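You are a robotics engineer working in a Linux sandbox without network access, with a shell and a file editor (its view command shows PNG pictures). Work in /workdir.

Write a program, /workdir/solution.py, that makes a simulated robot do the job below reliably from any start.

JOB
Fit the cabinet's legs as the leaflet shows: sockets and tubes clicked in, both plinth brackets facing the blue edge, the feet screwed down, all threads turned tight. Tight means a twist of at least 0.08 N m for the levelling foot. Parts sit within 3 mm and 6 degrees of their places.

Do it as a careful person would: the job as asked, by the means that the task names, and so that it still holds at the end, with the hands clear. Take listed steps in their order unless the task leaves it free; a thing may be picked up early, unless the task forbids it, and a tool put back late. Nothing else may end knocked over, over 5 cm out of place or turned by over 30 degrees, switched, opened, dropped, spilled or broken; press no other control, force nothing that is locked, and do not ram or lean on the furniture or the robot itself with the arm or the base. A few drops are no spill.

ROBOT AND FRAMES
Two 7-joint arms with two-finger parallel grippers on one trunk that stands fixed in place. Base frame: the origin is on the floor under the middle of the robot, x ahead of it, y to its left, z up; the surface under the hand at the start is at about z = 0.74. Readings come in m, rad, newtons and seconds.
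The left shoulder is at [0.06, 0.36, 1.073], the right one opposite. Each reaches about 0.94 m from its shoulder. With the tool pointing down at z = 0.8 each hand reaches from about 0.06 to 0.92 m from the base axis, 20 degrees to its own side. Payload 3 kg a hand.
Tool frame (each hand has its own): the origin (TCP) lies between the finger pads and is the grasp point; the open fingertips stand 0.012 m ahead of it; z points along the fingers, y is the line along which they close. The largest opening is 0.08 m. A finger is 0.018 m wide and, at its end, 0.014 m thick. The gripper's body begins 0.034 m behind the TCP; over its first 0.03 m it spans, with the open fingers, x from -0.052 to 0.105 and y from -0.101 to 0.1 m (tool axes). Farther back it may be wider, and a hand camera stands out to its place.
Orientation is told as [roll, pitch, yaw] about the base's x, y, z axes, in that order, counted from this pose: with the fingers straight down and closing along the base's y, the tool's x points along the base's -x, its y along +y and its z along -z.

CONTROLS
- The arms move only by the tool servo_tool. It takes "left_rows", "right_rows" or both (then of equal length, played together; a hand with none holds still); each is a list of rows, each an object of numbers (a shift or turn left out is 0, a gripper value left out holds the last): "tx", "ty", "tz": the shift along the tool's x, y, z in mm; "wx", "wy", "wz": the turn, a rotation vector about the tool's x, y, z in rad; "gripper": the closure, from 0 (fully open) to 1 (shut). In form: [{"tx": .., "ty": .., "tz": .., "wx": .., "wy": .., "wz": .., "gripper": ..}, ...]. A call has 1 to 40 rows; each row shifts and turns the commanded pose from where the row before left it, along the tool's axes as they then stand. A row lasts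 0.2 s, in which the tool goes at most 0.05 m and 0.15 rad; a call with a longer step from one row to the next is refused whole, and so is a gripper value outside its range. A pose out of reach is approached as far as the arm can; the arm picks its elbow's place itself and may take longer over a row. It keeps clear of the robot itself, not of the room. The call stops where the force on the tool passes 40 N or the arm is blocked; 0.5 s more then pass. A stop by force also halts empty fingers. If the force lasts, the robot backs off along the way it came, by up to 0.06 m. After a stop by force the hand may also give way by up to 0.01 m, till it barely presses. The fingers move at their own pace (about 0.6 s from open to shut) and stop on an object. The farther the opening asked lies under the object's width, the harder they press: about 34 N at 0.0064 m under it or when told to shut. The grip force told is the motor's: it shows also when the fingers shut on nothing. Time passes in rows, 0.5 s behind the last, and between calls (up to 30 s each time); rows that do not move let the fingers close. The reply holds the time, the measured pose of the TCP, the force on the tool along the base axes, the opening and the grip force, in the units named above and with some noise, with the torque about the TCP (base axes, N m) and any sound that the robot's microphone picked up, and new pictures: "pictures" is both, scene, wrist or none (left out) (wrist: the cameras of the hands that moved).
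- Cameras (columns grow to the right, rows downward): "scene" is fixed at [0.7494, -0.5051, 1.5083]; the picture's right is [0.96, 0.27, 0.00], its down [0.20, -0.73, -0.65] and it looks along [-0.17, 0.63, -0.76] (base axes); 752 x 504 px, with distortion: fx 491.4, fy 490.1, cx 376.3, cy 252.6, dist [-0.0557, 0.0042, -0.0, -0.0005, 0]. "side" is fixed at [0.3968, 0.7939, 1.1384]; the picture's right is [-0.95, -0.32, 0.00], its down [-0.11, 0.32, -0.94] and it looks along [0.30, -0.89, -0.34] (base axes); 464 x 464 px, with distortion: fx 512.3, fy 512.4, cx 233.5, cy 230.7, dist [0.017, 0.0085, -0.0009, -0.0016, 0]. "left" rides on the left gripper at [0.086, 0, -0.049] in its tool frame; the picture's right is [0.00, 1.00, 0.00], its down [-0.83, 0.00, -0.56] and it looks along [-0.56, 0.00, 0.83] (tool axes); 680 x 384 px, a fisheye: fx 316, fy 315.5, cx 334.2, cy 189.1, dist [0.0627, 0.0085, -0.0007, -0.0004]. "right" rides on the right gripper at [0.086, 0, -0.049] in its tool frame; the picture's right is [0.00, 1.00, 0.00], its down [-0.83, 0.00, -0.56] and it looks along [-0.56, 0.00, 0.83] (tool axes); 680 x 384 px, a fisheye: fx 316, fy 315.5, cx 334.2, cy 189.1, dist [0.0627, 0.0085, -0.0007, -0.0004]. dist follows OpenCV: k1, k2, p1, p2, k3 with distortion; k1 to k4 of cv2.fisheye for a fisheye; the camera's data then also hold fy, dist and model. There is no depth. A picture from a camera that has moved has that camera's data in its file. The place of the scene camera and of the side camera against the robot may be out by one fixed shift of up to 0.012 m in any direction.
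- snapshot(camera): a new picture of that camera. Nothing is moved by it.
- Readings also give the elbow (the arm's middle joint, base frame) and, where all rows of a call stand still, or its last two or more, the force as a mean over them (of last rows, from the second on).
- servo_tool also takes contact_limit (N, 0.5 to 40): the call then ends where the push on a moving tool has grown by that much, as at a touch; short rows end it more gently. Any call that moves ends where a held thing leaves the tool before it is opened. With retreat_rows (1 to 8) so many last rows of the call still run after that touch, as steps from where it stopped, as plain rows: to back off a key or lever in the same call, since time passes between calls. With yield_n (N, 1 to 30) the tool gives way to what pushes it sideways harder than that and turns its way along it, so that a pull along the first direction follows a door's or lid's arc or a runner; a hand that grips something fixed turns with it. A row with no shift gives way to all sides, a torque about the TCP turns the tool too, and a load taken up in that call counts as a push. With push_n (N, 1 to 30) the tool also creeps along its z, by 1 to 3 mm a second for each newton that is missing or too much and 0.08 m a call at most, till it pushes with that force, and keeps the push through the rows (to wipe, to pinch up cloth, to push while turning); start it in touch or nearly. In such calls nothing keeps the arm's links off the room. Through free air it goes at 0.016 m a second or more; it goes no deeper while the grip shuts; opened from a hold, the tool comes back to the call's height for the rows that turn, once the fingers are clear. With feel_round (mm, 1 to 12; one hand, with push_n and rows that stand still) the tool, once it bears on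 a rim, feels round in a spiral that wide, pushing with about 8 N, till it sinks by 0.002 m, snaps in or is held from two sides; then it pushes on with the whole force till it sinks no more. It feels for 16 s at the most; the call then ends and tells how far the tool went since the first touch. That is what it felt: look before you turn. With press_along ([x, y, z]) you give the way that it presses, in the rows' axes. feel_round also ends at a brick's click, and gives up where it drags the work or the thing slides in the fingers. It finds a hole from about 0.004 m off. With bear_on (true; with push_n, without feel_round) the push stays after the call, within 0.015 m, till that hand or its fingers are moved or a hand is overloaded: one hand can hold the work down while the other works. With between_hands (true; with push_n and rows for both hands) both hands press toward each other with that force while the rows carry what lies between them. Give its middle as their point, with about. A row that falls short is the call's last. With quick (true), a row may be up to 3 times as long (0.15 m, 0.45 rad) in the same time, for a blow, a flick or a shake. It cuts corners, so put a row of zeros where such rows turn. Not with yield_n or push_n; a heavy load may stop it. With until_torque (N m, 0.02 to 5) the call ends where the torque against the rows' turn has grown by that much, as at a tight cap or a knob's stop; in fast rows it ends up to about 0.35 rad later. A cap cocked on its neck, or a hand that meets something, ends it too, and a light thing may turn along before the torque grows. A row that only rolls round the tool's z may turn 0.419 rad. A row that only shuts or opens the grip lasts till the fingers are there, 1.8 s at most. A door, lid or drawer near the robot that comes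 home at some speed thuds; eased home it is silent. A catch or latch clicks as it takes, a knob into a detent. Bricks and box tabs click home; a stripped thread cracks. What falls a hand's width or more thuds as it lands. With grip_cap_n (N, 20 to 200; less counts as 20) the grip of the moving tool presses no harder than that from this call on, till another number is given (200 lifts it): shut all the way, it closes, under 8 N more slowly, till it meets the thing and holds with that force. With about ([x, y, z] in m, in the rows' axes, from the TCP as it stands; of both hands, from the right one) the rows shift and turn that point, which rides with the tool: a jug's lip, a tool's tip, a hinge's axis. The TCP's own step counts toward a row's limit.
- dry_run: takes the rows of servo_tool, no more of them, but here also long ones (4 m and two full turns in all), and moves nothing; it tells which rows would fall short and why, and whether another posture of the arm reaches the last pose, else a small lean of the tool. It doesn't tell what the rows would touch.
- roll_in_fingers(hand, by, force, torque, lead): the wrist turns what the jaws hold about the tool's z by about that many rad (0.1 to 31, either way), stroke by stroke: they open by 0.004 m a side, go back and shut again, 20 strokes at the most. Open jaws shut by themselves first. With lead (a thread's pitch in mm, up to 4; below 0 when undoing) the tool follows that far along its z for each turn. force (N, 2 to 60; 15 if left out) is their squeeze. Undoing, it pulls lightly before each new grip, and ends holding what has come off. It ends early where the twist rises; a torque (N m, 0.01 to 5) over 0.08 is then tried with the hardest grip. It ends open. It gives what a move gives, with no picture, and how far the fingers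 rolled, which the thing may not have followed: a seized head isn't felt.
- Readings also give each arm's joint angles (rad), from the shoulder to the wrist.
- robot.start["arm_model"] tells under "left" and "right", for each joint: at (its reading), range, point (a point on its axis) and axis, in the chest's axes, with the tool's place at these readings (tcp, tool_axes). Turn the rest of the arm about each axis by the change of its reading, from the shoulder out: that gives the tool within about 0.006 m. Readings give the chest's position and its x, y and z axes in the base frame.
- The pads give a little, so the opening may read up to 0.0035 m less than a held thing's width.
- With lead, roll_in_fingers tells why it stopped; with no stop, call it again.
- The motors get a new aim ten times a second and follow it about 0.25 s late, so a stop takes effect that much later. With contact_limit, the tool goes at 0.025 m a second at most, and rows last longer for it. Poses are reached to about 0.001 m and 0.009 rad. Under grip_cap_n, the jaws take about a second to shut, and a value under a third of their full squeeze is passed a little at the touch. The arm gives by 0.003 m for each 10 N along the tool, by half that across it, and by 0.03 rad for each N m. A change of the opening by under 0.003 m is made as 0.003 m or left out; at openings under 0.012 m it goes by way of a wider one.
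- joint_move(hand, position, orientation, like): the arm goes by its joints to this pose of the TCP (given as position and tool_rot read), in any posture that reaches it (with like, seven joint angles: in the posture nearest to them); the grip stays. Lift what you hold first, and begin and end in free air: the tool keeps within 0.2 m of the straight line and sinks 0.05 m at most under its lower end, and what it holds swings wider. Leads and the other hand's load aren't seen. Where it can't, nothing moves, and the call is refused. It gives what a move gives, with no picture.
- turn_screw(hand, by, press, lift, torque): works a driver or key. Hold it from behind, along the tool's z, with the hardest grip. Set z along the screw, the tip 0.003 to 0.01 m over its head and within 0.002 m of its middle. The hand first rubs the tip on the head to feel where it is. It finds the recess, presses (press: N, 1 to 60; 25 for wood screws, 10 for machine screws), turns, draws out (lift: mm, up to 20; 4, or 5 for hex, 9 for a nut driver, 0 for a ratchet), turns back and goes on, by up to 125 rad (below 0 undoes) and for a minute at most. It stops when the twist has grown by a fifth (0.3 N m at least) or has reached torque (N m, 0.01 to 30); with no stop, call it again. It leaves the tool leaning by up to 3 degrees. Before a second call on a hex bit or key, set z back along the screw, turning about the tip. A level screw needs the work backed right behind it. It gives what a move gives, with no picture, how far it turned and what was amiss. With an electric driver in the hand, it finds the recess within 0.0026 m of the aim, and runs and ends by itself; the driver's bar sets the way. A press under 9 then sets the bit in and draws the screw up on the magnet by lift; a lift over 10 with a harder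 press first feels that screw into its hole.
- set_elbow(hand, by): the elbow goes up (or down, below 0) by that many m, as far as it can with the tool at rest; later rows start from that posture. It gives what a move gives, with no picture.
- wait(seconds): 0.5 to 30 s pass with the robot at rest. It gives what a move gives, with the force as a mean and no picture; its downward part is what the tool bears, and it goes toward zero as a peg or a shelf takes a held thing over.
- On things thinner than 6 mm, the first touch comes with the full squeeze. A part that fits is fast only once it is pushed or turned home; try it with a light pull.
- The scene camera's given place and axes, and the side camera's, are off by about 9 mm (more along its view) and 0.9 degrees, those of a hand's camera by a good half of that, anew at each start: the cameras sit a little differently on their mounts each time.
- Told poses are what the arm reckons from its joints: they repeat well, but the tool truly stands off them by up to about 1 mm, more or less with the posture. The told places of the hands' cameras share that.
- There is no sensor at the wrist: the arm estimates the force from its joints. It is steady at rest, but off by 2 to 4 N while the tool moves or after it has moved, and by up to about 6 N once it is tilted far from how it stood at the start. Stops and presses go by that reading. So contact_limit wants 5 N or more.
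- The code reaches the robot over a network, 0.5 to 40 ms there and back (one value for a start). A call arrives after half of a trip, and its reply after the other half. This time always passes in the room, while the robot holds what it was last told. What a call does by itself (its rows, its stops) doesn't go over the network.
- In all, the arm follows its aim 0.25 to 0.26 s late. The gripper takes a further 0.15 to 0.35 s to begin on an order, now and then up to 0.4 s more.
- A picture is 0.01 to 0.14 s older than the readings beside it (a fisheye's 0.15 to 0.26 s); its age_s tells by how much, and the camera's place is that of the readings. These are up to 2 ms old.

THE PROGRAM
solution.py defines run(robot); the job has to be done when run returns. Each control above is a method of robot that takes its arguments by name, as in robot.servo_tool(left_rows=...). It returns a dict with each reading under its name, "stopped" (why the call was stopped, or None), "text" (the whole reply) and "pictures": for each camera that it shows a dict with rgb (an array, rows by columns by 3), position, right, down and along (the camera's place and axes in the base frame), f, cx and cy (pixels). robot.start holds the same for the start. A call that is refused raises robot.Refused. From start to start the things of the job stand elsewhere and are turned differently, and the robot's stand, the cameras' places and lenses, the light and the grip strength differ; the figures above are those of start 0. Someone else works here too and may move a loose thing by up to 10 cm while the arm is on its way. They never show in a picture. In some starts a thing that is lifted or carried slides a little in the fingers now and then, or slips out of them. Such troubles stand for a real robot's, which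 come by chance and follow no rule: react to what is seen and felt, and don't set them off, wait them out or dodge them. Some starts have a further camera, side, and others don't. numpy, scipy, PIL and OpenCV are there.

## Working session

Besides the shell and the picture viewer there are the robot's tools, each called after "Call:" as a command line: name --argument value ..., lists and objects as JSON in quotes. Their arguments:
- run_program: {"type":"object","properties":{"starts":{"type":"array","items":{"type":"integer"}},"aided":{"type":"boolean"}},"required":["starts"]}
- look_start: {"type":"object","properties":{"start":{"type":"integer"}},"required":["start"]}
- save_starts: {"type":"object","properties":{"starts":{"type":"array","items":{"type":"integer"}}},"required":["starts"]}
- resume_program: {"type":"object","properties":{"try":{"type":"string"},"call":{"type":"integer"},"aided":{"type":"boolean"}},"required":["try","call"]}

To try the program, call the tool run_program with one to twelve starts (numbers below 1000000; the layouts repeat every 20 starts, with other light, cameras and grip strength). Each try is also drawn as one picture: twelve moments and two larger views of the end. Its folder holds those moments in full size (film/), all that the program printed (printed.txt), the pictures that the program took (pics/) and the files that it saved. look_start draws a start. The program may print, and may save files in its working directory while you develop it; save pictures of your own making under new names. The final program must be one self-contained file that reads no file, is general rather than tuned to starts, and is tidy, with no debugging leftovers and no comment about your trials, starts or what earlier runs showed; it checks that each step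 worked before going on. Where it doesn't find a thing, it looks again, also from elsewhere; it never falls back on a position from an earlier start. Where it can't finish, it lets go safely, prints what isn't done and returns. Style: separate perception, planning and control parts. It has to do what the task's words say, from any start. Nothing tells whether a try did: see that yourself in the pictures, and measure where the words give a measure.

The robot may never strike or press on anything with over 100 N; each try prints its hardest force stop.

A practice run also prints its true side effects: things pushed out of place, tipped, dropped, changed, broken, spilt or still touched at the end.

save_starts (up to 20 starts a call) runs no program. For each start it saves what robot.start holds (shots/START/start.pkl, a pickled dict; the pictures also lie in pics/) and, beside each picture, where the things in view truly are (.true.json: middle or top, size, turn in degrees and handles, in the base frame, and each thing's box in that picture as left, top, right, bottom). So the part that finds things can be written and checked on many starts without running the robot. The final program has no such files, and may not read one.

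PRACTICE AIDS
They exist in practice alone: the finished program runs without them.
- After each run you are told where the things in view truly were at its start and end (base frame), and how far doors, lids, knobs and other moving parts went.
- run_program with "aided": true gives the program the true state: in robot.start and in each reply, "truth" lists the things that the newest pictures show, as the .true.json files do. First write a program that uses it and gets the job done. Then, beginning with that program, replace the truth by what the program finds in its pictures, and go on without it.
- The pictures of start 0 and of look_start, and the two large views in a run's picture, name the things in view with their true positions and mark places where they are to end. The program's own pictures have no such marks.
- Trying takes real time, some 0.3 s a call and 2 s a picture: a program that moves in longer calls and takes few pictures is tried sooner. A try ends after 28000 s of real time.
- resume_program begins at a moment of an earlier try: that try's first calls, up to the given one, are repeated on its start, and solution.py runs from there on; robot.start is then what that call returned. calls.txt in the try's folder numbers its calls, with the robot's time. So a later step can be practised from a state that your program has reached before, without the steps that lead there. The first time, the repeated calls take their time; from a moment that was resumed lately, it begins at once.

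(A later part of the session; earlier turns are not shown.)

View /tmp/ends2.png

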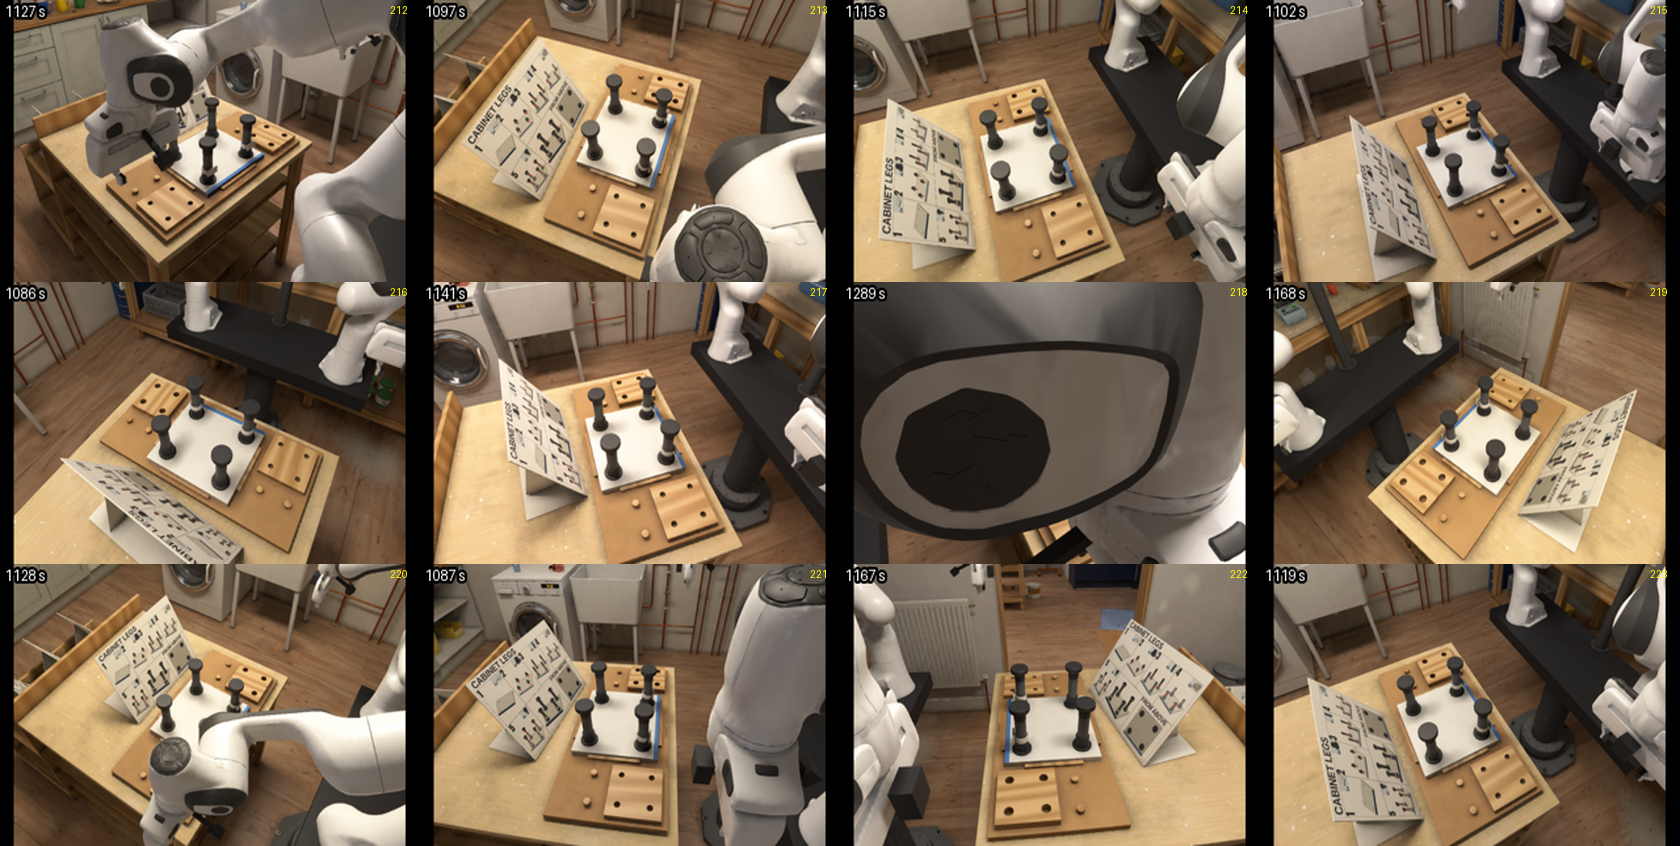

